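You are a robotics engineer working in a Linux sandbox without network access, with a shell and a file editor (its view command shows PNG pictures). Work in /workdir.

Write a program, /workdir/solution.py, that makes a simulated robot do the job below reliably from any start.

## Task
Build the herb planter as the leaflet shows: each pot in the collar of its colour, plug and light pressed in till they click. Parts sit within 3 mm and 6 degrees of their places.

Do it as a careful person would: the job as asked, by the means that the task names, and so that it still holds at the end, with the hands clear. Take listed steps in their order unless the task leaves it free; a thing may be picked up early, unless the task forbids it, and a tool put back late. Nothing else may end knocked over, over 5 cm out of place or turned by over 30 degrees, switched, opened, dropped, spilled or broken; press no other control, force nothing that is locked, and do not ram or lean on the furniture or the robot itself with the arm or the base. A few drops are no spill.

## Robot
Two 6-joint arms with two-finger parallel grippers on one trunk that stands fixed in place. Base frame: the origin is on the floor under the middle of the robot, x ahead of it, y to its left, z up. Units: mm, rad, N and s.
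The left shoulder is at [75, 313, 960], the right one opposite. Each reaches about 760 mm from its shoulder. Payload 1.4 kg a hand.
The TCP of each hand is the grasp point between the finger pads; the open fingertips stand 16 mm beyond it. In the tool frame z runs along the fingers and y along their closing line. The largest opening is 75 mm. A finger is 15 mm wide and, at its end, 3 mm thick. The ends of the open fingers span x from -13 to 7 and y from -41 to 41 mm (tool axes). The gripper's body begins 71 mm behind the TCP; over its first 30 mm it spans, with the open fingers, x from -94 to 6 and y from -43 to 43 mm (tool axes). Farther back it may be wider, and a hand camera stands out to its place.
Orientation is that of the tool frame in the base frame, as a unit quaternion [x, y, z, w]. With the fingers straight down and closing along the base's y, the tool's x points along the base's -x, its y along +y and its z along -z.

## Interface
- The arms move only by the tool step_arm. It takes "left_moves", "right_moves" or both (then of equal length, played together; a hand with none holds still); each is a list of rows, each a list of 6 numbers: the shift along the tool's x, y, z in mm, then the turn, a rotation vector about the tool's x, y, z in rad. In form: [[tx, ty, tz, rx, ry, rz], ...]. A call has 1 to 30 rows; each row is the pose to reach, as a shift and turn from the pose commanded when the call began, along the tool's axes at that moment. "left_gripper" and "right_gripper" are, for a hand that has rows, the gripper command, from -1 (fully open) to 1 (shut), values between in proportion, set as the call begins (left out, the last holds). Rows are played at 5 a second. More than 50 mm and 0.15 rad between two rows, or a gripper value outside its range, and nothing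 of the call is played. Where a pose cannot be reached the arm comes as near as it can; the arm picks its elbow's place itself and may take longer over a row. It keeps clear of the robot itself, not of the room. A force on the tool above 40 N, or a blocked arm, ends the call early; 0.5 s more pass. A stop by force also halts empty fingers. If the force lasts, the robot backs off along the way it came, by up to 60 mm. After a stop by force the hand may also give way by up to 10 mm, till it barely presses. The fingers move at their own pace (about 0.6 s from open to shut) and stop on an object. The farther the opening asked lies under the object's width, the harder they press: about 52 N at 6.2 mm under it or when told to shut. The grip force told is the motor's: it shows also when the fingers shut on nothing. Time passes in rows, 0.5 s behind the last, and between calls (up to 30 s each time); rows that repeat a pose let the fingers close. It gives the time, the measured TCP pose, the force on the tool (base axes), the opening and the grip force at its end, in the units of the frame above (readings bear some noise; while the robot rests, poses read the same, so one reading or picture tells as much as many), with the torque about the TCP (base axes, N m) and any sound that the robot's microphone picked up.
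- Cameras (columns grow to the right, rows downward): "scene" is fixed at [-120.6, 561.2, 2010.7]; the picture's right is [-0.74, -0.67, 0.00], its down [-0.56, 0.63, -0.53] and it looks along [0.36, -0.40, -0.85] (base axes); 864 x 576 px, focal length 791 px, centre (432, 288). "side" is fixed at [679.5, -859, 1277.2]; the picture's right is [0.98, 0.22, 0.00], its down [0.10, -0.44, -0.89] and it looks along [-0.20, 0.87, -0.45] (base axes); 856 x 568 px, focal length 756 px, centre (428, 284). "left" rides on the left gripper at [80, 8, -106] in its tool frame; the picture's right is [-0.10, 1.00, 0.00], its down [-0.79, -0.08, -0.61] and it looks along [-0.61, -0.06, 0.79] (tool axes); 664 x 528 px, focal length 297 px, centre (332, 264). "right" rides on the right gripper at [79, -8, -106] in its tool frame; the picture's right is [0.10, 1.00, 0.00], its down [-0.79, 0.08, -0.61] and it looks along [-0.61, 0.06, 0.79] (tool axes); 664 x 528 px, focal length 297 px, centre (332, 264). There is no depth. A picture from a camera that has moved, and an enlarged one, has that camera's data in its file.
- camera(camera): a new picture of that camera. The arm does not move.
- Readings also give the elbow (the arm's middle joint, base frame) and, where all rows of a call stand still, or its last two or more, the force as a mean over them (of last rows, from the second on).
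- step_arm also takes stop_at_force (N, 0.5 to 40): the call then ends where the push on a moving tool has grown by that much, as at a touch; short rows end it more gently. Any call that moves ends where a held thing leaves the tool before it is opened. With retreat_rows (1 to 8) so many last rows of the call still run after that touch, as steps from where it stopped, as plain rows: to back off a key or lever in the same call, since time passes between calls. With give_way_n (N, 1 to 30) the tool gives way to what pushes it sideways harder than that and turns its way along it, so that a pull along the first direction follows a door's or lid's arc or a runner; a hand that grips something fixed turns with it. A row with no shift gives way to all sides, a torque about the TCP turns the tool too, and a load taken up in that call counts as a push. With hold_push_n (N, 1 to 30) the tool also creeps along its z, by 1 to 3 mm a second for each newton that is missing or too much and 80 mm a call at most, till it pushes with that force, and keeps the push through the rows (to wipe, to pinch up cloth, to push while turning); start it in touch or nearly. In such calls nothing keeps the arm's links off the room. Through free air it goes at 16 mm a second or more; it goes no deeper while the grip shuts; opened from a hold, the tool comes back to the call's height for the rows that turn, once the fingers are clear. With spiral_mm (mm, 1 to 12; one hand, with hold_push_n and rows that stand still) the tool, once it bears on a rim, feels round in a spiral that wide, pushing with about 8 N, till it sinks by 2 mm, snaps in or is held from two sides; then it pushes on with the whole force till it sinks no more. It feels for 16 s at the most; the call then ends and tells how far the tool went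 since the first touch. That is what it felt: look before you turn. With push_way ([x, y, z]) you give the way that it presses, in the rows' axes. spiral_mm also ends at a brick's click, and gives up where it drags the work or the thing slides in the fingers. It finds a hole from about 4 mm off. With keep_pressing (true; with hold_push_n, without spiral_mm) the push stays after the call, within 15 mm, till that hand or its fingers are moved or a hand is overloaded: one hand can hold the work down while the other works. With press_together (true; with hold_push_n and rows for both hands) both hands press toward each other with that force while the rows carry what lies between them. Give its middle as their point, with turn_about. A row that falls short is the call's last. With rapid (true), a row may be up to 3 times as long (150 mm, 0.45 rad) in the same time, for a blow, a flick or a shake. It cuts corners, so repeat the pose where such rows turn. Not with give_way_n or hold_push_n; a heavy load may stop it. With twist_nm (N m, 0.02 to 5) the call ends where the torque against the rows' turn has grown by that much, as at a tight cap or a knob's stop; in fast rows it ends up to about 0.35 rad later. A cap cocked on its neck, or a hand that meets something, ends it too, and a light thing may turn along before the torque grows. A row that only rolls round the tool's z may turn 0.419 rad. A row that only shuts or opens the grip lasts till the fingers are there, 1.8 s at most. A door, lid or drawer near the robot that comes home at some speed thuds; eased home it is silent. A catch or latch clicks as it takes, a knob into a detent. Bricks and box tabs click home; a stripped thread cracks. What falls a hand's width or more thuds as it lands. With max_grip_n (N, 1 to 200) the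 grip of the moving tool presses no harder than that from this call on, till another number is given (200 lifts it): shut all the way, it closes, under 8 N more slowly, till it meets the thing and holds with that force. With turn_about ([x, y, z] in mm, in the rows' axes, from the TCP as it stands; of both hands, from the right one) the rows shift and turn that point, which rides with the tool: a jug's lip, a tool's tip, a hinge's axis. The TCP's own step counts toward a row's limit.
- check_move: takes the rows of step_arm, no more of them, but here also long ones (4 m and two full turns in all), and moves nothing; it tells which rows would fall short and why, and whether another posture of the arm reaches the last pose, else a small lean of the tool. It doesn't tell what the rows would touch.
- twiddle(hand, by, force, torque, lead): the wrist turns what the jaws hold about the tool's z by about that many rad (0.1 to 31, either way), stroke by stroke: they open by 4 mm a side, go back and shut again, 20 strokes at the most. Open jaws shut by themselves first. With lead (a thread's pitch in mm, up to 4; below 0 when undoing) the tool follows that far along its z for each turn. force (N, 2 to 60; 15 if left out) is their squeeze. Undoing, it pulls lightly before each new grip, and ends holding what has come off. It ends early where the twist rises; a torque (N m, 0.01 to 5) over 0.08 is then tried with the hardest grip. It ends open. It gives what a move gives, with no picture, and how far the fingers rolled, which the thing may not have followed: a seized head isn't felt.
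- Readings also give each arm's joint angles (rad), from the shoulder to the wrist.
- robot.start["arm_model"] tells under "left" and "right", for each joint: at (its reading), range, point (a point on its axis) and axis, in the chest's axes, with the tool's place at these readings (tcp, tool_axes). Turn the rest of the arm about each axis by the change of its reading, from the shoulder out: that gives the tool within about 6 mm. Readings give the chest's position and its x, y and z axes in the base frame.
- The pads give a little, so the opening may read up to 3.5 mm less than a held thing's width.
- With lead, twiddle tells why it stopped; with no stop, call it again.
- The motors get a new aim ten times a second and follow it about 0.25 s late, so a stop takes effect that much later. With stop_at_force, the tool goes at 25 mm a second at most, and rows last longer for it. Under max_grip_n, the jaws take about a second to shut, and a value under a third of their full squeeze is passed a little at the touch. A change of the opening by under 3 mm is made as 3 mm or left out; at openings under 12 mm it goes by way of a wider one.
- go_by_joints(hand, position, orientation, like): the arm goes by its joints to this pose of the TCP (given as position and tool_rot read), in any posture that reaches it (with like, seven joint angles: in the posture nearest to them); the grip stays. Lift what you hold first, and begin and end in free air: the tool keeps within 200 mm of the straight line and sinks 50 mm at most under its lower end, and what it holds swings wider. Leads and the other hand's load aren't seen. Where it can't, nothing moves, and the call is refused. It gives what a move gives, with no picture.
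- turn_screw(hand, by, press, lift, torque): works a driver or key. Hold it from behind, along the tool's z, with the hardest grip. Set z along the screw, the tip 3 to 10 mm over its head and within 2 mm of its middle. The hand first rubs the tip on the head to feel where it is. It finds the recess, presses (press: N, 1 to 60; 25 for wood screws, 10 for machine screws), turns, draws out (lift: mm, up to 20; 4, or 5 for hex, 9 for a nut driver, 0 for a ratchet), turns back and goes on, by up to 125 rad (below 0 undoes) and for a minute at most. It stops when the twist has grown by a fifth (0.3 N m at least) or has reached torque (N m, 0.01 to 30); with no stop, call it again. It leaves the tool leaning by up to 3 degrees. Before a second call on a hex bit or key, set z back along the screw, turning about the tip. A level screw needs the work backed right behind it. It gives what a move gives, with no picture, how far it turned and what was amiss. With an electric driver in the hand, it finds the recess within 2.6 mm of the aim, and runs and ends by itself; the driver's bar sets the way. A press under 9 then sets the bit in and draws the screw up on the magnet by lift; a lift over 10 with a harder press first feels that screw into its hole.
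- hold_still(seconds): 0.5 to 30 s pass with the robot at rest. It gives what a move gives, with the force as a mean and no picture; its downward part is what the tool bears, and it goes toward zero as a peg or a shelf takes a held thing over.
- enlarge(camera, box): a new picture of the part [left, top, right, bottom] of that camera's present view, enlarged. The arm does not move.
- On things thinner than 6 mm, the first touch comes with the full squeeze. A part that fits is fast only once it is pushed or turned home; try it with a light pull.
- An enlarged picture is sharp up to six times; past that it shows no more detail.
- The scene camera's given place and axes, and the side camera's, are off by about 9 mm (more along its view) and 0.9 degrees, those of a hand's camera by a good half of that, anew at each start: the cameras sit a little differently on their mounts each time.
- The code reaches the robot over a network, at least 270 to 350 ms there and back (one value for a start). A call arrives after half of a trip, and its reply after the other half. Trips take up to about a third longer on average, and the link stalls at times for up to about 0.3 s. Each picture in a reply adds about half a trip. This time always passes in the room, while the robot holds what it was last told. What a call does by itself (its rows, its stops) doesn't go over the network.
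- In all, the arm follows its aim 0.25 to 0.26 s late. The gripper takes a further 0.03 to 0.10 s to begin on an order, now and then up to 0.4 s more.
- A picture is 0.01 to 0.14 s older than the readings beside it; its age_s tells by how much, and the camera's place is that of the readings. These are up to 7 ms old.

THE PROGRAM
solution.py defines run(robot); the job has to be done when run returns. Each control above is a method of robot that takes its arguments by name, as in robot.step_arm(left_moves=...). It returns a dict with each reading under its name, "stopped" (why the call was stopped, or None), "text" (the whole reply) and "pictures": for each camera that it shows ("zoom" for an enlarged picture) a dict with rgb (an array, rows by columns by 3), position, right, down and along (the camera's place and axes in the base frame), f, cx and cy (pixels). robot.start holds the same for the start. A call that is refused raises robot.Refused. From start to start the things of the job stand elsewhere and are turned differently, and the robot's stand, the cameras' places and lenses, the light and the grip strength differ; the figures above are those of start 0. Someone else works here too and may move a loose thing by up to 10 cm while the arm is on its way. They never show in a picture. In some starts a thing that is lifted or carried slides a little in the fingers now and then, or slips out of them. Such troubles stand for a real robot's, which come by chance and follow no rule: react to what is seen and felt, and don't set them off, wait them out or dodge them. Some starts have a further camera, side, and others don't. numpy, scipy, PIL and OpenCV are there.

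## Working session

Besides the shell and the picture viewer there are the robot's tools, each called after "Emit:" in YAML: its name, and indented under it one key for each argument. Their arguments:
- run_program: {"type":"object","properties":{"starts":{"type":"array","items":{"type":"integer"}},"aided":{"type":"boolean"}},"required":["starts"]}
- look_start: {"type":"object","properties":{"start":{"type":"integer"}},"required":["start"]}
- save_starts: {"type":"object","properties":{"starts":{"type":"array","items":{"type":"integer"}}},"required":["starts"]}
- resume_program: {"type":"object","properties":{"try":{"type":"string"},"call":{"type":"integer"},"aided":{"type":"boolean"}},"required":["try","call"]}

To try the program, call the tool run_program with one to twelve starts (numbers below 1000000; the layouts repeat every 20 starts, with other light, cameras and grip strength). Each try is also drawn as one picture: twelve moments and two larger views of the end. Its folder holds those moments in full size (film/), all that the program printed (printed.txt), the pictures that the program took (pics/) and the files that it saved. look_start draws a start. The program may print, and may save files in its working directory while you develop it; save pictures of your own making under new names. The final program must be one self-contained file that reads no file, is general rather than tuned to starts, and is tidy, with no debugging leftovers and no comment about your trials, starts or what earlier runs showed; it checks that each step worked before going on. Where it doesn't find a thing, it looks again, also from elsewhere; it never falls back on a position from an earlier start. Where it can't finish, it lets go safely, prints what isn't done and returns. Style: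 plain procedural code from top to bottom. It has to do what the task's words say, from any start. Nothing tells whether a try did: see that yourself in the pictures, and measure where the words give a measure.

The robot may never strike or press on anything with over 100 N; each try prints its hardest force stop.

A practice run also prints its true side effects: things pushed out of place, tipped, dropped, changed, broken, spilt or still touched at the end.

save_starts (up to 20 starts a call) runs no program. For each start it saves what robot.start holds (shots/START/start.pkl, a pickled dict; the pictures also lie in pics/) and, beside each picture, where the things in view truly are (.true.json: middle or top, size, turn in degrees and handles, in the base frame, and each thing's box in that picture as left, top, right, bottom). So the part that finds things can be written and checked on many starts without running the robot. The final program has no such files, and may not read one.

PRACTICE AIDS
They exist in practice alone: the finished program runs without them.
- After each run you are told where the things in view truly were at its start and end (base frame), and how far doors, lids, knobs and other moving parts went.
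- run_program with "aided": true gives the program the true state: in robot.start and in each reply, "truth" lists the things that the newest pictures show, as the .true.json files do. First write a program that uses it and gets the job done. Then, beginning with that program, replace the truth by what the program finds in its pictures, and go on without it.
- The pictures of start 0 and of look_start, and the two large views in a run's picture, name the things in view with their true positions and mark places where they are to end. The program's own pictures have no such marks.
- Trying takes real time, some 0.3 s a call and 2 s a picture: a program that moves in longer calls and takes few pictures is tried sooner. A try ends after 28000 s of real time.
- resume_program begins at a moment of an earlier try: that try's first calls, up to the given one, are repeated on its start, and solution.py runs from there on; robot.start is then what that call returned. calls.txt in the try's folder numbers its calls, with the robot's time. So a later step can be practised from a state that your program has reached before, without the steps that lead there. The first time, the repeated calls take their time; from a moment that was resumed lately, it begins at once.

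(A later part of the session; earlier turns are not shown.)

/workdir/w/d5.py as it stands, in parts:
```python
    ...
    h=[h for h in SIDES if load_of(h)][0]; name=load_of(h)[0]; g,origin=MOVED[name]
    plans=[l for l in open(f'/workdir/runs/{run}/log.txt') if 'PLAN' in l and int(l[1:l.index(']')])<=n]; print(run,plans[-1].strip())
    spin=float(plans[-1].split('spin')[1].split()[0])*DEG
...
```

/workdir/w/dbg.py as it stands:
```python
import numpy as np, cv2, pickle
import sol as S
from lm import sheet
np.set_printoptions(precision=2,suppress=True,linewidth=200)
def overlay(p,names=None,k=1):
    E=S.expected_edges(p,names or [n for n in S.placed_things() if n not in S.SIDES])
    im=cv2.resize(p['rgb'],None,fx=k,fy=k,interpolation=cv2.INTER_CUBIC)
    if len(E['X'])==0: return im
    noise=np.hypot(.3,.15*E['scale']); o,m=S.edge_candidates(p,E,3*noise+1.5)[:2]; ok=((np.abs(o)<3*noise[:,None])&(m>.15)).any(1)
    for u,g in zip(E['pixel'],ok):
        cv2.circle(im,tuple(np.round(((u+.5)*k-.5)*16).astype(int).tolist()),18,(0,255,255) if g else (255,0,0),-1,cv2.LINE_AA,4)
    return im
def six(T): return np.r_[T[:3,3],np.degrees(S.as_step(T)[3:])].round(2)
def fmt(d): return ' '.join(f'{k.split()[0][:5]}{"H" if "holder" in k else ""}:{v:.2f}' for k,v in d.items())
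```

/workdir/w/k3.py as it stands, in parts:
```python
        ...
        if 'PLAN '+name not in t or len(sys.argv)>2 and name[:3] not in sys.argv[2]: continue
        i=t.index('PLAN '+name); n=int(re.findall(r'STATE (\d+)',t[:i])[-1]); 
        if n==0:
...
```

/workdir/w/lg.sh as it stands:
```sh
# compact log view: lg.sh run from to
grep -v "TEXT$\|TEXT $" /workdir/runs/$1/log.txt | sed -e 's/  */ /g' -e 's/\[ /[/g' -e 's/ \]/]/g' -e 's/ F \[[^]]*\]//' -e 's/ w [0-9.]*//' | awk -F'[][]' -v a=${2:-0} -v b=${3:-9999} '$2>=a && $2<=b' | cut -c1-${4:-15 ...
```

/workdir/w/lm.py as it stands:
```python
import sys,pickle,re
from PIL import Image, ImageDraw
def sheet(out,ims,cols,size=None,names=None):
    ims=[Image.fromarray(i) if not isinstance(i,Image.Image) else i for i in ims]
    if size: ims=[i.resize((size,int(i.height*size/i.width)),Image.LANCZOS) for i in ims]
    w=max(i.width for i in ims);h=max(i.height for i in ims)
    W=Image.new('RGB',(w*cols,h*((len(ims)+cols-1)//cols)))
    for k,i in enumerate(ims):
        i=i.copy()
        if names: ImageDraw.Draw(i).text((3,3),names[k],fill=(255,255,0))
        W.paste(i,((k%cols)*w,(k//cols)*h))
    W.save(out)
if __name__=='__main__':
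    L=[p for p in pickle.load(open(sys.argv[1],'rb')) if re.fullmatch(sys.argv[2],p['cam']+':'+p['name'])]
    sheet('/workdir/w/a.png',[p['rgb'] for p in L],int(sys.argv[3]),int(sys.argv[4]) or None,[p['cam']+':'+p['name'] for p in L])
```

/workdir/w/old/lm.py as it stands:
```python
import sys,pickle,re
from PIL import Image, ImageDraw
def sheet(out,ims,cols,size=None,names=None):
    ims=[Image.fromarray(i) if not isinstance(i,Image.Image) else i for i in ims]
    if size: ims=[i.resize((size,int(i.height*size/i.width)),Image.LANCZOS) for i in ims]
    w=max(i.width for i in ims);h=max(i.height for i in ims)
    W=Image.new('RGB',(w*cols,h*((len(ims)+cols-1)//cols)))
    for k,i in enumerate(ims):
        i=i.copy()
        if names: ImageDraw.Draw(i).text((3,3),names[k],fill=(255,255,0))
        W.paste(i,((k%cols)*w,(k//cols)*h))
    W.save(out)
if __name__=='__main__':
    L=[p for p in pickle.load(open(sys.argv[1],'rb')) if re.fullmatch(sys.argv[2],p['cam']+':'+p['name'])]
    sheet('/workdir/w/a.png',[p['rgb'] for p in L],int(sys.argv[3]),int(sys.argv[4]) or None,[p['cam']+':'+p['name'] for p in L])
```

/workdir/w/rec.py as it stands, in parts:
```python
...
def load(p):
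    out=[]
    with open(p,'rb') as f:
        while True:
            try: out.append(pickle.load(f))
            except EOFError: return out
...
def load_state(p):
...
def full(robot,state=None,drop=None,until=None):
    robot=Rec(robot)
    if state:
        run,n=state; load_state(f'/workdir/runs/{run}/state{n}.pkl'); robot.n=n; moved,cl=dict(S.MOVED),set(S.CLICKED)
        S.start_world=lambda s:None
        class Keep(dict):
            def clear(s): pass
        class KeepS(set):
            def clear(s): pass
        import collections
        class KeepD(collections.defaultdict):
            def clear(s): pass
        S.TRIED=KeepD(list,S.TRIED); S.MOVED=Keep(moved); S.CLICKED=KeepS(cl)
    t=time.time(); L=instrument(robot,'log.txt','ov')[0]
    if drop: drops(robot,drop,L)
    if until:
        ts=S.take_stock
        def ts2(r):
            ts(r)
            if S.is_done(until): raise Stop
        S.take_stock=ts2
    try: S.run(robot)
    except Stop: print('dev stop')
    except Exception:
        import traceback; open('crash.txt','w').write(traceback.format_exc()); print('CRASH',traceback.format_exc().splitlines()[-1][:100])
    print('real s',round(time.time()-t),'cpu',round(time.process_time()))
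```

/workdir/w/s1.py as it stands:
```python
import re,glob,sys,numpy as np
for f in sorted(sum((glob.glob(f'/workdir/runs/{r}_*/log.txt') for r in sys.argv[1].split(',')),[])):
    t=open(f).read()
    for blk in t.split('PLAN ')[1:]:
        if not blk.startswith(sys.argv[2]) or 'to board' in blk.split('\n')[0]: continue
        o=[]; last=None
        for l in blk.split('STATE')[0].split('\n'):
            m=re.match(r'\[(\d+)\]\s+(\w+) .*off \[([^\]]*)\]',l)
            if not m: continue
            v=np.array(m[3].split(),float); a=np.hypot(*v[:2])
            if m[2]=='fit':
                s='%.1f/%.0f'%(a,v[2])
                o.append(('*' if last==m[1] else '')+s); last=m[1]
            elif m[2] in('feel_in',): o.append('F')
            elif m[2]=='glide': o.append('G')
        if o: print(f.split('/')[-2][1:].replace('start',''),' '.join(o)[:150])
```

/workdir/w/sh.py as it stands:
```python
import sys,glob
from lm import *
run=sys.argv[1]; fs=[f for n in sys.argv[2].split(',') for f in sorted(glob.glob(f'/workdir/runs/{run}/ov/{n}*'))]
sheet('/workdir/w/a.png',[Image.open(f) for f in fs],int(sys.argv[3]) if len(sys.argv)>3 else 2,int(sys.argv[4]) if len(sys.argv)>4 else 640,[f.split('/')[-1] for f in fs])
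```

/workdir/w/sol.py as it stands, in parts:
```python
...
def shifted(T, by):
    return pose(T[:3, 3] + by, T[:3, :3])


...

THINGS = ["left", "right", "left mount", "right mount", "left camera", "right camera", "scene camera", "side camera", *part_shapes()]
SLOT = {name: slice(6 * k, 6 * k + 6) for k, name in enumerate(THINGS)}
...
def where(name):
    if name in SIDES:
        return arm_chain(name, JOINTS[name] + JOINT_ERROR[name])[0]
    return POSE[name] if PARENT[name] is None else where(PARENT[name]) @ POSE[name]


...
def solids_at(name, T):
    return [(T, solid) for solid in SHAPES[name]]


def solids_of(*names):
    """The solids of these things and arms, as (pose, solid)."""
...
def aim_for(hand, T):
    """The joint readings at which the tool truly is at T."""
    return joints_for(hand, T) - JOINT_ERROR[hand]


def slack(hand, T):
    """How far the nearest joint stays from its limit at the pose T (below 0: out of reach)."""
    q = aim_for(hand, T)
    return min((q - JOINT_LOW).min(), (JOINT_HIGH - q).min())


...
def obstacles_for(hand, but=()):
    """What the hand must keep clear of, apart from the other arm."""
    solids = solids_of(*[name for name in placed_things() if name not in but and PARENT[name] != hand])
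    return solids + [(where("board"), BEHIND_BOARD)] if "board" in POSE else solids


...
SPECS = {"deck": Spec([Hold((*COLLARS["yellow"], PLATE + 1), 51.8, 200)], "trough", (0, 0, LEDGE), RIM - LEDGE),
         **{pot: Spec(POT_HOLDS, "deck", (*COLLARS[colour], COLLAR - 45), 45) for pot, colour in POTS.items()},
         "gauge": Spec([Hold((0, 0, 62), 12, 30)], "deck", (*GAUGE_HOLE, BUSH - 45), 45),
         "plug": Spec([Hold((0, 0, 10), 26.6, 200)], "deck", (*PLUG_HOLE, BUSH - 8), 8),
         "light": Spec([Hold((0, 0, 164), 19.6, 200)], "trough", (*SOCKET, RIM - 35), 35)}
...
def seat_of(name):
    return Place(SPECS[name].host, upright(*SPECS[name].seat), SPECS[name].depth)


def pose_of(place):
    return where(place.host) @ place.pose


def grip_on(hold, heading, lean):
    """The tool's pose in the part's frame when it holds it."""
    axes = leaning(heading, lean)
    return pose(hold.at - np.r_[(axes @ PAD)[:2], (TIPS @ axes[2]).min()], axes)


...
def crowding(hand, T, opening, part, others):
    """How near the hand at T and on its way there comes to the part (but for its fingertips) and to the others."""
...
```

Emit:
run_program:
  starts: [106,92,74,102,103,104,105,107,108,109,110,111]

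```text
start 106: the program ran to its end; ended at 2207 s after 900 calls; force stops 0; side effects: hp lamp on the floor; picture: runs/045_start106/film.png
truly, at the start (base frame, mm): pot deck middle [550.0, 175.0, 780.0], turned 0.0 degrees; basil net pot middle [430.0, -400.0, 791.0], turned -90.0 degrees; thyme net pot middle [425.0, 280.0, 791.0], turned -90.0 degrees; chive net pot middle [430.0, -315.0, 791.0], turned -90.0 degrees; parsley net pot middle [510.0, 280.0, 791.0], turned -90.0 degrees; water gauge middle [585.0, 280.0, 806.0], turned -90.0 degrees; filler plug middle [505.0, -320.0, 772.0], turned -90.0 degrees; planter light middle [597.0, -360.0, 851.0], turned -90.0 degrees; planter board middle [550.0, -70.0, 778.0], turned -90.0 degrees; herb trough middle [590.0, -70.0, 796.0], turned -90.0 degrees
truly, at the end (base frame, mm): pot deck middle [574.0, -70.0, 830.0], turned -90.0 degrees; basil net pot middle [575.0, 55.0, 822.0], turned 18.0 degrees; thyme net pot middle [575.0, -10.0, 822.0], turned -90.0 degrees; chive net pot middle [574.0, -75.0, 822.0], turned -54.0 degrees; parsley net pot middle [574.0, -140.0, 822.0], turned -115.0 degrees; water gauge middle [595.0, -203.0, 831.0], turned -127.0 degrees; filler plug middle [554.0, -203.0, 835.0], turned -90.0 degrees
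truly, parts that move: nutcracker lever turns from -95 (shut) to 0 (open) degrees: -95 at the start, -95 to -95 on the way, -95 at the end
[228] Trouble: the chive pot is not where it was
[742] Trouble: something is in the way of the right hand
[750] Trouble: something is in the way of the right hand
[758] Trouble: the light is not where it was
[900] Not done: light
real s 3237 cpu 344

start 92: the program ran to its end; ended at 2235 s after 833 calls; force stops 0; side effects: none; picture: runs/045_start92/film.png
truly, at the start (base frame, mm): pot deck middle [550.0, 175.0, 780.0], turned 0.0 degrees; basil net pot middle [430.0, -400.0, 791.0], turned -90.0 degrees; thyme net pot middle [425.0, 280.0, 791.0], turned -90.0 degrees; chive net pot middle [430.0, -315.0, 791.0], turned -90.0 degrees; parsley net pot middle [510.0, 280.0, 791.0], turned -90.0 degrees; water gauge middle [585.0, 280.0, 806.0], turned -90.0 degrees; filler plug middle [505.0, -320.0, 772.0], turned -90.0 degrees; planter light middle [597.0, -360.0, 851.0], turned -90.0 degrees
truly, at the end (base frame, mm): pot deck middle [577.0, -72.0, 830.0], turned -90.0 degrees; basil net pot middle [577.0, 53.0, 822.0], turned -60.0 degrees; thyme net pot middle [577.0, -12.0, 822.0], turned -154.0 degrees; chive net pot middle [577.0, -78.0, 822.0], turned -45.0 degrees; parsley net pot middle [577.0, -143.0, 822.0], turned -142.0 degrees; water gauge middle [598.0, -205.0, 831.0], turned -164.0 degrees; filler plug middle [557.0, -205.0, 835.0], turned -90.0 degrees; planter light middle [510.0, -96.0, 816.0], turned -93.0 degrees
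truly, parts that move: nutcracker lever turns from -95 (shut) to 0 (open) degrees: -95 at the start, -95 to -95 on the way, -95 at the end
[679] Trouble: something is in the way of the right hand
[687] Trouble: something is in the way of the right hand
[691] Trouble: the right arm fell short: out of reach
[719] Trouble: not found: deck, light, gauge, plug, parsley pot, chive pot, thyme pot, basil pot
[833] Not done: light
real s 3242 cpu 520

start 74: the program ran to its end; ended at 1462 s after 590 calls; force stops 0; side effects: none; picture: runs/045_start74/film.png
truly, at the start (base frame, mm): pot deck middle [550.0, 175.0, 780.0], turned 0.0 degrees; basil net pot middle [430.0, -400.0, 791.0], turned -90.0 degrees; thyme net pot middle [425.0, 280.0, 791.0], turned -90.0 degrees; chive net pot middle [430.0, -315.0, 791.0], turned -90.0 degrees; parsley net pot middle [510.0, 280.0, 791.0], turned -90.0 degrees; water gauge middle [585.0, 280.0, 806.0], turned -90.0 degrees; filler plug middle [505.0, -320.0, 772.0], turned -90.0 degrees; planter light middle [597.0, -360.0, 851.0], turned -90.0 degrees
truly, at the end (base frame, mm): pot deck middle [579.0, -69.0, 830.0], turned -90.0 degrees; basil net pot middle [579.0, 56.0, 822.0], turned -57.0 degrees; thyme net pot middle [579.0, -10.0, 822.0], turned -91.0 degrees; chive net pot middle [579.0, -74.0, 822.0], turned -37.0 degrees; parsley net pot middle [579.0, -139.0, 822.0], turned -150.0 degrees; water gauge middle [600.0, -202.0, 831.0], turned -144.0 degrees; filler plug middle [559.0, -203.0, 835.0], turned -90.0 degrees; planter light middle [604.0, -69.0, 887.0], turned -91.0 degrees
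truly, parts that move: nutcracker lever turns from -95 (shut) to 0 (open) degrees: -95 at the start, -95 to -95 on the way, -95 at the end
[590] The planter is built.
real s 2171 cpu 194

start 102: the program ran to its end; ended at 1471 s after 616 calls; force stops 0; side effects: none; picture: runs/045_start102/film.png
truly, at the start (base frame, mm): pot deck middle [550.0, 175.0, 780.0], turned 0.0 degrees; basil net pot middle [430.0, -400.0, 791.0], turned -90.0 degrees; thyme net pot middle [425.0, 280.0, 791.0], turned -90.0 degrees; chive net pot middle [430.0, -315.0, 791.0], turned -90.0 degrees; parsley net pot middle [510.0, 280.0, 791.0], turned -90.0 degrees; water gauge middle [585.0, 280.0, 806.0], turned -90.0 degrees; filler plug middle [505.0, -320.0, 772.0], turned -90.0 degrees; planter light middle [597.0, -360.0, 851.0], turned -90.0 degrees
truly, at the end (base frame, mm): pot deck middle [579.0, -69.0, 830.0], turned -90.0 degrees; basil net pot middle [580.0, 55.0, 822.0], turned -61.0 degrees; thyme net pot middle [580.0, -10.0, 822.0], turned -86.0 degrees; chive net pot middle [578.0, -75.0, 822.0], turned -45.0 degrees; parsley net pot middle [578.0, -139.0, 822.0], turned -121.0 degrees; water gauge middle [599.0, -202.0, 831.0], turned -152.0 degrees; filler plug middle [558.0, -202.0, 835.0], turned -91.0 degrees; planter light middle [604.0, -71.0, 887.0], turned -90.0 degrees
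truly, parts that move: nutcracker lever turns from -95 (shut) to 0 (open) degrees: -95 at the start, -95 to -95 on the way, -95 at the end
[616] The planter is built.
real s 2156 cpu 186

start 103: the program ran to its end; ended at 1646 s after 670 calls; force stops 0; side effects: none; picture: runs/045_start103/film.png
truly, at the start (base frame, mm): pot deck middle [550.0, 175.0, 780.0], turned 0.0 degrees; basil net pot middle [430.0, -400.0, 791.0], turned -90.0 degrees; thyme net pot middle [425.0, 280.0, 791.0], turned -90.0 degrees; chive net pot middle [430.0, -315.0, 791.0], turned -90.0 degrees; parsley net pot middle [510.0, 280.0, 791.0], turned -90.0 degrees; water gauge middle [585.0, 280.0, 806.0], turned -90.0 degrees; filler plug middle [505.0, -320.0, 772.0], turned -90.0 degrees; planter light middle [597.0, -360.0, 851.0], turned -90.0 degrees; planter board middle [550.0, -70.0, 778.0], turned -90.0 degrees; herb trough middle [590.0, -70.0, 796.0], turned -90.0 degrees
truly, at the end (base frame, mm): pot deck middle [578.0, -71.0, 830.0], turned -90.0 degrees; basil net pot middle [579.0, 54.0, 822.0], turned 0.0 degrees; thyme net pot middle [579.0, -11.0, 822.0], turned -94.0 degrees; chive net pot middle [577.0, -76.0, 822.0], turned -45.0 degrees; parsley net pot middle [578.0, -141.0, 822.0], turned -98.0 degrees; water gauge middle [598.0, -203.0, 831.0], turned -165.0 degrees; filler plug middle [557.0, -203.0, 835.0], turned -91.0 degrees; planter light middle [604.0, -70.0, 887.0], turned -90.0 degrees
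truly, parts that move: nutcracker lever turns from -95 (shut) to 0 (open) degrees: -95 at the start, -95 to -95 on the way, -95 at the end
[670] The planter is built.
real s 2388 cpu 221

start 104: the program ran to its end; ended at 1455 s after 609 calls; force stops 0; side effects: none; picture: runs/045_start104/film.png
truly, at the start (base frame, mm): pot deck middle [550.0, 175.0, 780.0], turned 0.0 degrees; basil net pot middle [430.0, -400.0, 791.0], turned -90.0 degrees; thyme net pot middle [425.0, 280.0, 791.0], turned -90.0 degrees; chive net pot middle [430.0, -315.0, 791.0], turned -90.0 degrees; parsley net pot middle [510.0, 280.0, 791.0], turned -90.0 degrees; water gauge middle [585.0, 280.0, 806.0], turned -90.0 degrees; filler plug middle [505.0, -320.0, 772.0], turned -90.0 degrees; planter light middle [597.0, -360.0, 851.0], turned -90.0 degrees; planter board middle [550.0, -70.0, 778.0], turned -90.0 degrees; herb trough middle [590.0, -70.0, 796.0], turned -90.0 degrees
truly, at the end (base frame, mm): pot deck middle [579.0, -71.0, 830.0], turned -90.0 degrees; basil net pot middle [579.0, 54.0, 822.0], turned -53.0 degrees; thyme net pot middle [579.0, -11.0, 822.0], turned -161.0 degrees; chive net pot middle [579.0, -77.0, 822.0], turned -45.0 degrees; parsley net pot middle [580.0, -142.0, 822.0], turned -116.0 degrees; water gauge middle [600.0, -204.0, 831.0], turned -157.0 degrees; filler plug middle [559.0, -204.0, 835.0], turned -90.0 degrees; planter light middle [604.0, -70.0, 887.0], turned -90.0 degrees
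truly, parts that move: nutcracker lever turns from -95 (shut) to 0 (open) degrees: -95 at the start, -95 to -95 on the way, -95 at the end
[609] The planter is built.
real s 2198 cpu 198

start 105: the program ran to its end; ended at 1286 s after 561 calls; force stops 0; side effects: none; picture: runs/045_start105/film.png
truly, at the start (base frame, mm): pot deck middle [550.0, 175.0, 780.0], turned 0.0 degrees; basil net pot middle [430.0, -400.0, 791.0], turned -90.0 degrees; thyme net pot middle [425.0, 280.0, 791.0], turned -90.0 degrees; chive net pot middle [430.0, -315.0, 791.0], turned -90.0 degrees; parsley net pot middle [510.0, 280.0, 791.0], turned -90.0 degrees; water gauge middle [585.0, 280.0, 806.0], turned -90.0 degrees; filler plug middle [505.0, -320.0, 772.0], turned -90.0 degrees; planter light middle [597.0, -360.0, 851.0], turned -90.0 degrees
truly, at the end (base frame, mm): pot deck middle [580.0, -70.0, 830.0], turned -90.0 degrees; basil net pot middle [580.0, 55.0, 822.0], turned -7.0 degrees; thyme net pot middle [580.0, -11.0, 822.0], turned -158.0 degrees; chive net pot middle [580.0, -75.0, 822.0], turned -34.0 degrees; parsley net pot middle [580.0, -140.0, 822.0], turned -105.0 degrees; water gauge middle [601.0, -204.0, 831.0], turned -151.0 degrees; filler plug middle [559.0, -203.0, 835.0], turned -90.0 degrees; planter light middle [604.0, -70.0, 887.0], turned -90.0 degrees
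truly, parts that move: nutcracker lever turns from -95 (shut) to 0 (open) degrees: -95 at the start, -95 to -95 on the way, -95 at the end
[561] The planter is built.
real s 1995 cpu 181

start 107: the program ran to its end; ended at 1478 s after 623 calls; force stops 0; side effects: none; picture: runs/045_start107/film.png
truly, at the start (base frame, mm): pot deck middle [550.0, 175.0, 780.0], turned 0.0 degrees; basil net pot middle [430.0, -400.0, 791.0], turned -90.0 degrees; thyme net pot middle [425.0, 280.0, 791.0], turned -90.0 degrees; chive net pot middle [430.0, -315.0, 791.0], turned -90.0 degrees; parsley net pot middle [510.0, 280.0, 791.0], turned -90.0 degrees; water gauge middle [585.0, 280.0, 806.0], turned -90.0 degrees; filler plug middle [505.0, -320.0, 772.0], turned -90.0 degrees; planter light middle [597.0, -360.0, 851.0], turned -90.0 degrees
truly, at the end (base frame, mm): pot deck middle [578.0, -71.0, 830.0], turned -90.0 degrees; basil net pot middle [578.0, 54.0, 822.0], turned -7.0 degrees; thyme net pot middle [578.0, -11.0, 822.0], turned -90.0 degrees; chive net pot middle [578.0, -76.0, 822.0], turned -45.0 degrees; parsley net pot middle [578.0, -141.0, 822.0], turned -114.0 degrees; water gauge middle [599.0, -204.0, 831.0], turned -140.0 degrees; filler plug middle [558.0, -204.0, 835.0], turned -90.0 degrees; planter light middle [603.0, -70.0, 887.0], turned -90.0 degrees
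truly, parts that move: nutcracker lever turns from -95 (shut) to 0 (open) degrees: -95 at the start, -95 to -95 on the way, -95 at the end
[623] The planter is built.
real s 2184 cpu 181

start 108: the program ran to its end; ended at 1634 s after 682 calls; force stops 0; side effects: none; picture: runs/045_start108/film.png
truly, at the start (base frame, mm): pot deck middle [550.0, 175.0, 780.0], turned 0.0 degrees; basil net pot middle [430.0, -400.0, 791.0], turned -90.0 degrees; thyme net pot middle [425.0, 280.0, 791.0], turned -90.0 degrees; chive net pot middle [430.0, -315.0, 791.0], turned -90.0 degrees; parsley net pot middle [510.0, 280.0, 791.0], turned -90.0 degrees; water gauge middle [585.0, 280.0, 806.0], turned -90.0 degrees; filler plug middle [505.0, -320.0, 772.0], turned -90.0 degrees; planter light middle [597.0, -360.0, 851.0], turned -90.0 degrees
truly, at the end (base frame, mm): pot deck middle [580.0, -69.0, 830.0], turned -90.0 degrees; basil net pot middle [580.0, 55.0, 822.0], turned 0.0 degrees; thyme net pot middle [581.0, -10.0, 822.0], turned -83.0 degrees; chive net pot middle [579.0, -75.0, 822.0], turned -38.0 degrees; parsley net pot middle [580.0, -140.0, 822.0], turned -142.0 degrees; water gauge middle [600.0, -202.0, 831.0], turned -149.0 degrees; filler plug middle [559.0, -202.0, 835.0], turned -91.0 degrees; planter light middle [605.0, -70.0, 887.0], turned -90.0 degrees
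truly, parts that move: nutcracker lever turns from -95 (shut) to 0 (open) degrees: -95 at the start, -95 to -95 on the way, -95 at the end
[94] Trouble: the right arm fell short: stopped in row 10 (right hand): the held thing left the tool; the commanded pose is now the measured one
[682] The planter is built.
real s 2448 cpu 227

start 109: the program ran to its end; ended at 1348 s after 578 calls; force stops 0; side effects: none; picture: runs/045_start109/film.png
truly, at the start (base frame, mm): pot deck middle [550.0, 175.0, 780.0], turned 0.0 degrees; basil net pot middle [430.0, -400.0, 791.0], turned -90.0 degrees; thyme net pot middle [425.0, 280.0, 791.0], turned -90.0 degrees; chive net pot middle [430.0, -315.0, 791.0], turned -90.0 degrees; parsley net pot middle [510.0, 280.0, 791.0], turned -90.0 degrees; water gauge middle [585.0, 280.0, 806.0], turned -90.0 degrees; filler plug middle [505.0, -320.0, 772.0], turned -90.0 degrees; planter light middle [597.0, -360.0, 851.0], turned -90.0 degrees
truly, at the end (base frame, mm): pot deck middle [579.0, -71.0, 830.0], turned -90.0 degrees; basil net pot middle [579.0, 54.0, 822.0], turned -60.0 degrees; thyme net pot middle [579.0, -10.0, 822.0], turned -150.0 degrees; chive net pot middle [579.0, -75.0, 822.0], turned -44.0 degrees; parsley net pot middle [580.0, -141.0, 822.0], turned -142.0 degrees; water gauge middle [601.0, -203.0, 831.0], turned -141.0 degrees; filler plug middle [560.0, -204.0, 835.0], turned -91.0 degrees; planter light middle [605.0, -70.0, 887.0], turned -90.0 degrees
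truly, parts that move: nutcracker lever turns from -95 (shut) to 0 (open) degrees: -95 at the start, -95 to -95 on the way, -95 at the end
[578] The planter is built.
real s 2016 cpu 188

start 110: the program ran to its end; ended at 1449 s after 587 calls; force stops 0; side effects: none; picture: runs/045_start110/film.png
truly, at the start (base frame, mm): pot deck middle [550.0, 175.0, 780.0], turned 0.0 degrees; basil net pot middle [430.0, -400.0, 791.0], turned -90.0 degrees; thyme net pot middle [425.0, 280.0, 791.0], turned -90.0 degrees; chive net pot middle [430.0, -315.0, 791.0], turned -90.0 degrees; parsley net pot middle [510.0, 280.0, 791.0], turned -90.0 degrees; water gauge middle [585.0, 280.0, 806.0], turned -90.0 degrees; filler plug middle [505.0, -320.0, 772.0], turned -90.0 degrees; planter light middle [597.0, -360.0, 851.0], turned -90.0 degrees
truly, at the end (base frame, mm): pot deck middle [580.0, -71.0, 830.0], turned -90.0 degrees; basil net pot middle [579.0, 55.0, 822.0], turned -59.0 degrees; thyme net pot middle [579.0, -11.0, 822.0], turned -75.0 degrees; chive net pot middle [580.0, -76.0, 822.0], turned -45.0 degrees; parsley net pot middle [580.0, -141.0, 822.0], turned -111.0 degrees; water gauge middle [601.0, -204.0, 831.0], turned -158.0 degrees; filler plug middle [561.0, -204.0, 835.0], turned -90.0 degrees; planter light middle [605.0, -70.0, 887.0], turned -90.0 degrees
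truly, parts that move: nutcracker lever turns from -95 (shut) to 0 (open) degrees: -95 at the start, -95 to -95 on the way, -95 at the end
[587] The planter is built.
real s 2174 cpu 186

start 111: the program ran to its end; ended at 1752 s after 737 calls; force stops 0; side effects: none; picture: runs/045_start111/film.png
truly, at the start (base frame, mm): pot deck middle [550.0, 175.0, 780.0], turned 0.0 degrees; basil net pot middle [430.0, -400.0, 791.0], turned -90.0 degrees; thyme net pot middle [425.0, 280.0, 791.0], turned -90.0 degrees; chive net pot middle [430.0, -315.0, 791.0], turned -90.0 degrees; parsley net pot middle [510.0, 280.0, 791.0], turned -90.0 degrees; water gauge middle [585.0, 280.0, 806.0], turned -90.0 degrees; filler plug middle [505.0, -320.0, 772.0], turned -90.0 degrees; planter light middle [597.0, -360.0, 851.0], turned -90.0 degrees; planter board middle [550.0, -70.0, 778.0], turned -90.0 degrees; herb trough middle [590.0, -70.0, 796.0], turned -90.0 degrees
truly, at the end (base frame, mm): pot deck middle [579.0, -70.0, 830.0], turned -90.0 degrees; basil net pot middle [579.0, 55.0, 822.0], turned 1.0 degrees; thyme net pot middle [579.0, -11.0, 822.0], turned -82.0 degrees; chive net pot middle [580.0, -76.0, 822.0], turned -45.0 degrees; parsley net pot middle [580.0, -141.0, 822.0], turned -121.0 degrees; water gauge middle [601.0, -204.0, 831.0], turned -157.0 degrees; filler plug middle [560.0, -204.0, 835.0], turned -90.0 degrees; planter light middle [604.0, -70.0, 887.0], turned -90.0 degrees
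truly, parts that move: nutcracker lever turns from -95 (shut) to 0 (open) degrees: -95 at the start, -95 to -95 on the way, -95 at the end
[613] Trouble: the light is not where it was
[737] The planter is built.
real s 2676 cpu 239
```

```bash
cd /workdir/w; sh lg.sh 045_start106 690 760 130 | awk '/PLAN light/{p=1} p' | sed 's/ d[LR] .*//' | head -70; echo; sh lg.sh 045_start92 620 695 130 | awk '/PLAN light/{p=1} p' | sed 's/ d[LR] .*//' | tail -40
```

```text
[694] PLAN light right w20 | head -0 lean 57 | head -0 lean 55 to trough t 2497
[695] travel l miss [4. 1.7 1.5] 
[696] grip r (37.6,) 37.7 0.0
[697] travel r miss [-4. -0.3 6.1] 
[699] fit risc tro:78/78/0 lig:209/268/0 at [635.3 -364.1 758.9 1.6 -1.9 -90.2]
[700] glide r miss [0.7 -1.1 2.] 
[701] settle r miss [-0.4 -1. -0.2] 
[703] fit risc tro:78/78/0 lig:269/360/0 at [635.4 -364.2 759. 1.7 -1.9 -90.2]
[704] glide r miss [0.4 0.4 3.1] 
[705] settle r miss [0.4 -0.6 0.6] 
[709] settle r miss [-0.7 -1.3 -1.] 
[710] grip r (0, 200) 19.6 57.7
[718] DRAWN 8
[719] glide r miss [-4.2 -0.5 -8.4] inhand [1.3 -8.7 176.6 -94.4 94.3 48.8] 
[721] settle r miss [-2.5 0.9 -4.5] inhand [1.3 -8.7 176.6 -94.4 94.3 48.8] 
[723] fit risc tro:40/40/0 lig:310/381/21 inhand [-0. -5.3 176.2 -95.9 95.2 47.5]
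[724] travel r miss [-1.2 2.6 6.3] off [-4.2 1.3 66.4 0.8 0.5 0.8] 
[725] travel l miss [-4. 3.6 6.6] 
[729] settle r miss [-0.7 -0.7 -2.] off [0.9 -1.1 58. -0.1 -0.1 -0.1] 
[732] fit lescsi tro:395/395/0 lig:111/145/0 off [4.1 0.7 58.7 0.3 -0.8 0.7]
[734] settle r miss [0.9 0.3 -2.5] off [-0.3 0.1 40.5 -0.3 -0. -0.1] 
[737] fit lescsi tro:374/377/0 lig:12/190/0 off [-0.3 0.5 42.5 -0.2 0.4 0.1]
[737] fit lescsi tro:358/358/0 lig:174/176/0 off [1.4 7. 34.3 1.7 0.1 2.6]
[738] glide r miss [1.5 1. 2.2] off [-0.3 9.7 60.3 2.1 0.2 2.6] 
[742] PRINT Trouble: something is in the way of the right hand
[742] STATE 742
[743] grip r (0, 200) 19.6 58.1
[744] travel l miss [7.3 -0.5 0.1] 
[745] DRAWN 1
[746] glide r miss [-7.6 -12.5 -30.1] 
[750] PRINT Trouble: something is in the way of the right hand
[752] glide r miss [0.9 0.5 1.3] 
[753] TEXT heard: thud
[753] grip r (26.6,) 26.6 0.1
[754] glide r miss [-13. -6.9 -43.7] 
[758] fit leriscsi tro:379/397/0
[758] PRINT Trouble: the light is not where it was
[758] STATE 758
[759] travel l miss [5.2 -0.6 -0.2] 
[760] travel r miss [6.2 -3.4 4.9] 
```

```bash
cd /workdir/w; sh lg.sh 045_start92 630 692 130 | sed 's/ d[LR] .*//' | tail -32; cat m1.py; python m1.py 045_start106 733 746 right | cut -c1-200; python sh.py 045_start106 732,737 3 520
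```

```text
[643] travel r miss [0.2 -0.4 6.] off [-1.5 2. 66.1 0.5 0.5 0.5] 
[644] travel l miss [-0.3 5.4 4.] 
[645] settle r miss [0.8 2.8 -0.6] off [-3.8 1. 59.4 0. 0.2 0.3] 
[648] fit lescsi tro:540/553/12 lig:110/274/0 off [-6.2 0.4 62. 1.7 1.8 1.4]
[648] fit lescsi tro:540/553/12 lig:117/273/0 off [-6.6 0.3 62.2 1.7 1.9 1.4]
[650] settle r miss [-1.8 -0.8 -0.3] off [0.9 -2.2 42.7 -0.2 -0. 0.1] 
[653] fit lescsi tro:496/527/13 lig:137/350/0 off [-0.1 -2.1 46.3 0.6 0.4 0.2]
[653] fit lescsi tro:507/521/13 lig:367/413/0 off [-1.4 10.5 39.3 2.7 -1. -0.6]
[654] glide r miss [2.1 -1. -3.7] off [-0. 12.3 54.3 2.6 -1.1 -0.9] 
[657] settle r miss [-0.7 0.3 -0.2] off [-0.7 0. 57.9 0.2 0.1 -0.2] 
[659] settle r miss [-0. -0.8 -2.8] off [1.3 -1.3 40.1 -0.4 -0.2 -0.1] 
[662] fit lescsi tro:504/518/14 lig:330/365/0 off [1.4 -2.3 38.6 -0.4 -0.1 -0.1]
[664] settle r miss [-0.1 -0.7 10.1] off [-0.4 2.9 53.3 0.9 0.4 -0.] 
[667] fit lescsi tro:539/553/14 lig:185/344/8 off [-0.8 8.5 56.4 2.4 0.6 0.1]
[667] fit lescsi tro:537/551/14 lig:298/366/0 off [0.3 9.2 53. 3. 0.4 -0.1]
[669] settle r miss [1.4 2.4 -3.7] off [-2. 0.4 39.3 -0.4 -0.1 0.2] 
[672] fit lescsi tro:506/520/13 lig:325/349/0 off [1.1 -3.3 35.2 -0.7 -0.3 0.2]
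[674] settle r miss [0.5 1.1 4.1] off [-2. 3. 47.2 0.8 0.3 -0.2] 
[677] fit lescsi tro:530/544/13 lig:283/372/0 off [-1.2 2.7 49.4 1. 0.2 -0.2]
[679] PRINT Trouble: something is in the way of the right hand
[679] STATE 679
[680] grip r (0, 200) 19.5 54.5
[681] travel l miss [5.2 -1.2 2.8] 
[682] DRAWN 1
[683] glide r miss [-8. -6.7 -18.4] 
[687] PRINT Trouble: something is in the way of the right hand
[689] glide r miss [0.5 -0.7 2.1] 
[690] grip r (26.6,) 26.7 0.0
[691] TEXT right hand out of reach, approached as far as the arm can: row 15 (row 15: the arm can't take that pose from this postu
[691] PRINT Trouble: the right arm fell short: out of reach
[691] STATE 691
[692] travel l miss [2.6 -1.1 2.3] 
import rec,sys,numpy as np,sol as S
run,a,b,h=sys.argv[1],int(sys.argv[2]),int(sys.argv[3]),sys.argv[4]
L=rec.load(f'/workdir/runs/{run}/rec.pkl'); np.set_printoptions(precision=3,suppress=True,linewidth=200)
for n in range(a,b):
    m,k,r=L[n]
    if m=='step_arm' and h+'_moves' in k: print(n,len(k[h+'_moves']),np.round(k[h+'_moves'][-1][:3],1),r[h+'_position'],'F',r[h+'_contact_force'],np.array(r[h+'_joint angles'])[[0,1,3,4,5,6]])
733 14 [13.5  0.4  9.5] [629.1, -70.0, 1038.0] F [-3.6, -2.0, -3.2] [0.449 0.778 0.771 0.668 1.904 0.36 ]
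734 14 [ 4.9 -0.1  3.1] [630.0, -68.9, 1026.2] F [-1.5, -1.6, -2.2] [0.45  0.796 0.775 0.667 1.904 0.363]
738 14 [-18.8   2.  -12.6] [631.9, -68.3, 1052.5] F [7.6, 2.4, 2.6] [0.45  0.874 0.529 0.827 1.904 0.363]
739 21 [44.5 -7.8 16.9] [621.8, -74.6, 1019.8] F [0.3, -1.2, 2.0] [0.457 0.976 0.396 0.988 1.953 0.403]
740 22 [13.9  0.1  7.4] [623.9, -74.6, 1018.9] F [-3.9, -2.0, 1.4] [0.457 0.988 0.38  0.99  1.955 0.403]
741 23 [10.6  0.4  4.5] [624.9, -74.2, 1017.1] F [-4.6, -4.1, 1.1] [0.456 0.97  0.424 0.958 1.953 0.407]
742 23 [18.7 -1.8  8.1] [627.1, -72.0, 1017.4] F [-1.5, -1.8, 6.1] [0.459 1.002 0.365 0.979 1.962 0.408]
743 8 [0. 0. 0.] [627.1, -72.0, 1017.5] F [0.5, -0.6, 4.7] [0.459 1.002 0.365 0.979 1.962 0.408]
745 10 [-68.   -0.3 -36.6] [631.0, -71.7, 1032.5] F [-5.2, -2.6, -3.3] [0.459 0.972 0.389 0.935 1.972 0.407]
```

View /workdir/w/a.png

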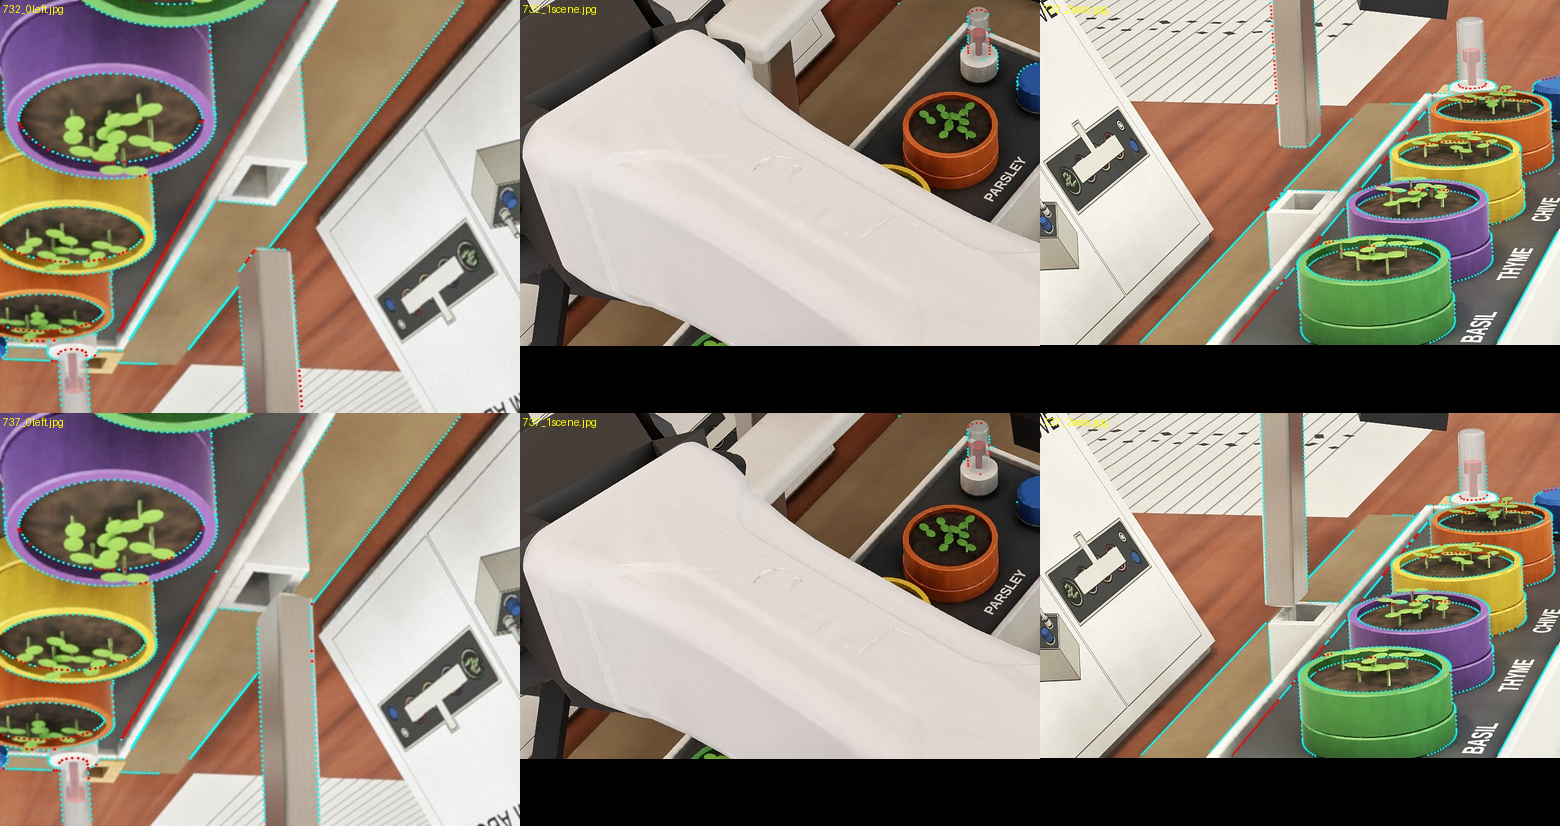

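```bash
cd /workdir/w; cat > k11.py <<'E'
import rec,sol as S,numpy as np,re,sys
D=S.DEG
for run in sys.argv[1].split(','):
    t=open(f'/workdir/runs/{run}/log.txt').read(); i=t.index('PLAN light'); n=int(re.findall(r'STATE (\d+)',t[:i])[-1])
    rec.load_state(f'/workdir/runs/{run}/state{n}.pkl'); name='light'; hold=S.SPECS[name].holds[0]; place=S.seat_of(name); goal=S.pose_of(place); start=S.where(name)
    print(run,'mount',S.where('right mount')[:3,3].round(),S.where('left mount')[:3,3].round())
    for lean in (50,55,60,65,70,75):
        g=S.grip_on(hold,90*D,lean*D); h='right'
        el=lambda T:S.aim_for(h,T)[2]
        print(lean,'elbow start %.2f +60 %.2f seat %.2f +60 %.2f'%(el(start@g),el(S.shifted(start@g,60*S.UP)),el(goal@g),el(S.shifted(goal@g,60*S.UP))),'left +60 %.2f'%S.aim_for('left',S.shifted(goal@g,60*S.UP))[2],'slack %.2f %.2f'%(S.slack(h,start@g),S.slack(h,goal@g)),
          'crowd %.1f %.1f'%(S.crowding(h,start@g,hold.width+18,S.solids_at(name,start),S.obstacles_for(h,[name])),S.crowding(h,goal@g,hold.width+7,S.solids_at(name,goal)+S.solids_of('trough'),S.obstacles_for(h,[name,'trough']))))
E
python k11.py 045_start106,045_start92,045_start105; grep -h "PLAN light" ../runs/04[45]*/log.txt | awk '{print $4,$10,$15}' | sort | uniq -c; python s1.py 045 light | cut -c1-250
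```

```text
045_start106 mount [  69. -298.  954.] [ 64. 295. 954.]
50 elbow start 1.57 +60 1.38 seat 0.93 +60 0.32 left +60 0.24 slack 0.85 0.21 crowd 2.1 4.7
55 elbow start 1.69 +60 1.53 seat 1.13 +60 0.83 left +60 0.24 slack 0.91 0.41 crowd 2.2 5.7
60 elbow start 1.80 +60 1.66 seat 1.30 +60 1.06 left +60 0.24 slack 0.80 0.58 crowd 3.0 5.7
65 elbow start 1.90 +60 1.77 seat 1.43 +60 1.24 left +60 0.24 slack 0.70 0.71 crowd 6.5 6.5
70 elbow start 1.99 +60 1.87 seat 1.55 +60 1.38 left +60 0.39 slack 0.61 0.83 crowd inf inf
75 elbow start 2.06 +60 1.96 seat 1.65 +60 1.51 left +60 0.77 slack 0.54 0.93 crowd inf inf
045_start92 mount [  75. -302.  954.] [ 67. 298. 956.]
50 elbow start 1.58 +60 1.39 seat 0.92 +60 0.39 left +60 0.23 slack 0.86 0.20 crowd 2.1 4.7
55 elbow start 1.70 +60 1.54 seat 1.12 +60 0.82 left +60 0.23 slack 0.90 0.40 crowd 2.2 5.7
60 elbow start 1.81 +60 1.66 seat 1.28 +60 1.05 left +60 0.23 slack 0.79 0.56 crowd 3.0 5.7
65 elbow start 1.91 +60 1.78 seat 1.42 +60 1.23 left +60 0.23 slack 0.69 0.70 crowd 6.5 6.5
70 elbow start 1.99 +60 1.88 seat 1.53 +60 1.37 left +60 0.23 slack 0.61 0.81 crowd inf inf
75 elbow start 2.06 +60 1.97 seat 1.63 +60 1.49 left +60 0.72 slack 0.54 0.89 crowd inf inf
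045_start105 mount [  54. -297.  961.] [ 57. 298. 958.]
50 elbow start 1.45 +60 1.26 seat 0.69 +60 0.25 left +60 0.24 slack 0.73 -0.03 crowd 2.1 4.7
55 elbow start 1.58 +60 1.41 seat 0.96 +60 0.56 left +60 0.24 slack 0.86 0.24 crowd 2.2 5.7
60 elbow start 1.69 +60 1.55 seat 1.15 +60 0.89 left +60 0.24 slack 0.91 0.43 crowd 3.0 5.7
65 elbow start 1.80 +60 1.67 seat 1.30 +60 1.10 left +60 0.24 slack 0.80 0.58 crowd 6.5 6.5
70 elbow start 1.88 +60 1.77 seat 1.43 +60 1.26 left +60 0.24 slack 0.72 0.71 crowd inf inf
75 elbow start 1.95 +60 1.86 seat 1.53 +60 1.39 left +60 0.57 slack 0.65 0.81 crowd inf inf
      7 right 57 55
     10 right 62 60
      7 right 63 60
45_102 4.0/59 1.6/44 0.9/47 F 0.1/18 G 0.4/1 0.1/-0
45_103 4.9/60 1.4/44 F 0.8/22 G 0.4/3 0.1/-0
45_104 8.8/62 1.2/44 2.1/47 0.6/41 F 0.9/20 G 0.5/1 0.2/-0
45_105 5.2/63 0.6/44 F 0.7/23 G 0.7/2 0.3/-0
45_106 4.2/59 0.6/42 *7.1/34 G
45_107 7.9/60 2.6/43 1.5/48 0.9/43 F 2.0/25 G 1.0/2 0.2/-0
45_108 6.9/62 2.0/43 2.9/42 1.4/43 F 1.2/32 G 4.8/29 *1.5/26 0.1/0
45_109 6.7/61 1.3/42 0.4/42 F 0.7/20 G 0.4/2 0.3/-0
45_110 1.1/59 3.4/42 0.1/46 F 0.5/22 G 0.7/3 0.1/-0
45_111 3.8/60 1.6/44 2.1/42 0.7/43 F 5.7/22 *0.5/20 G 0.7/3 0.3/0
45_74 8.5/55 0.9/39 F 0.5/24 G 0.5/-1 0.5/0
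45_92 6.2/62 *6.6/62 2.1/46 *10.6/39 G 2.7/39 8.5/56 *9.2/53 3.5/35 3.0/49
```

```bash
cd /workdir/w; sh lg.sh 045_start111 575 625 130 | sed 's/ d[LR] .*//' | awk '/PLAN light/{p=1} p' | head -30; echo;  sh lg.sh 045_start106 205 245 130 | sed 's/ d[LR] .*//' | head -32
```

```text
[582] PLAN light right w20 | head -0 lean 63 | head -0 lean 60 to trough t 2053
[583] travel l miss [4.3 -1.8 0.7] 
[584] grip r (37.6,) 37.5 0.0
[585] travel r miss [-0.8 -0.1 9.9] 
[587] fit risc tro:0/0/0 lig:212/258/0 at [640.1 -356.4 761.4 2.1 -2. -90.1]
[588] glide r miss [0.5 -1.2 1.5] 
[592] settle r miss [0.1 -0. -0.5] 
[594] fit risc tro:0/0/0 lig:207/361/0 at [640.1 -356.4 761.4 2.1 -2. -90.1]
[595] glide r miss [-0.9 0.5 0.3] 
[596] settle r miss [-0.1 0.4 -0.3] 
[597] settle r miss [0.1 0.2 -0.2] 
[598] grip r (0, 200) 19.6 52.7
[608] DRAWN 10
[609] glide r miss [-4.3 0.7 -12.] inhand [-0.2 -8.2 176.4 -90.7 90.8 52.4] 
[611] settle r miss [-1.5 0.3 -4.6] inhand [-0.2 -8.2 176.4 -90.7 90.8 52.4] 
[613] fit risc tro:9/9/0 lig:191/374/133 inhand [0.2 -8.3 176.1 -90. 90.6 52.9]
[613] fit risc tro:9/9/0 lig:195/379/117 inhand [0.2 -7.8 176.3 -89.8 90.6 53.]
[613] fit risc tro:9/9/0 lig:175/303/36 inhand [-0.4 -6.1 181.2 -87.1 87.9 55.4]
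[613] fit risc tro:11/11/0 lig:224/452/83 inhand [0.5 -8. 184.7 -94.9 94.4 49.2]
[613] fit risc tro:10/10/0 lig:97/272/15 inhand [-5.6 6.7 172.1 -82.2 82.6 55.3]
[613] fit risc tro:9/9/0 lig:217/378/45 inhand [-0.2 -7.3 158.7 -101. 101.3 41.6]
[613] fit risc tro:9/9/0 lig:59/256/18 inhand [23.6 -45.2 172.1 -60.5 69.2 76.]
[613] fit risc tro:10/10/0 lig:189/409/69 inhand [-0.5 -9.8 172.3 -106.3 106.7 34.6]
[613] PRINT Trouble: the light is not where it was
[613] STATE 613
[614] grip r (0, 200) 19.6 53.1
[615] travel l miss [1.8 0.2 0.8] 
[616] travel r miss [-0.2 -0.3 -3.] 
[617] travel l miss [1.6 0.1 0.5] 
[618] settle r miss [-1.1 -0.3 -1.6] 

[205] glide l miss [2.3 -3.2 5.4] 
[209] fit leriscsi dec:1172/1233/1 par:332/402/40 off [0.6 -0.9 0.1 -0.2 0.1 0.2]
[209] STATE 209
[210] travel l miss [5.9 1.3 7.1] 
[211] travel r miss [3.4 0.5 0.8] 
[216] fit sc tro:58/58/0 
[216] fit sc tro:71/71/0 
[216] fit le tro:101/153/1
[216] fit ri tro:84/98/1
[216] fit si tro:115/121/1 
[216] STOCK done: ['deck', 'parsl']
[216] PLAN chive pot right w51 | head -0 lean 30 | head 45 lean 30 to deck t 832
[217] travel l miss [7.1 1.1 11.4] 
[218] grip r (68.9,) 69.0 0.1
[219] travel r miss [-0.1 0.3 3.8] 
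[221] fit risc dec:30/31/1 chi:303/316/6 at [431.5 -317.8 758.9 0. -0.2 -90.]
[222] glide r miss [0. -0.1 -0.7] 
[226] settle r miss [-0.6 -0.4 -0.4] 
[228] fit risc dec:12/18/0 chi:5/287/234 at [431.6 -318.3 758.8 0. -0.2 -90.]
[228] PRINT Trouble: the chive pot is not where it was
[228] STATE 228
[229] travel l miss [4.7 1.5 10.8] 
[230] travel r miss [0.5 0.1 -3.8] 
[235] fit sc tro:56/56/0 
[235] fit sc tro:68/68/0 
[235] fit le tro:115/153/1
[235] fit ri tro:76/100/0
[235] fit si tro:117/120/0 
[235] fit scsclerisi plu:33/103/70
[235] fit scsclerisi chi:234/296/24
[235] FIND chive pot True [502.8 -272.6 758.9 0.1 -0.2 -90.]
[235] STOCK done: ['deck', 'parsl']
```

```bash
cd /workdir/w; python t1.py 045_start111 613 | head -3; python - <<'E'
import rec
from lm import *
import glob
L=rec.load('/workdir/runs/045_start111/rec.pkl')
ims=[Image.fromarray(L[n][2]['pictures']['zoom']['rgb']) for n in (612,613)]
ims+=[Image.open(f) for f in sorted(glob.glob('/workdir/runs/045_start111/ov/594*'))]
a=Image.open('a.png')
sheet('/workdir/w/b.png',ims+[a],3,560,['612','613','594r','594s','fit'])
E
```

```text
[ 41. 220.  66.] [289.7  -3.3 -34.8   3.9   1.   -0.1]
the light is not where it was
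```

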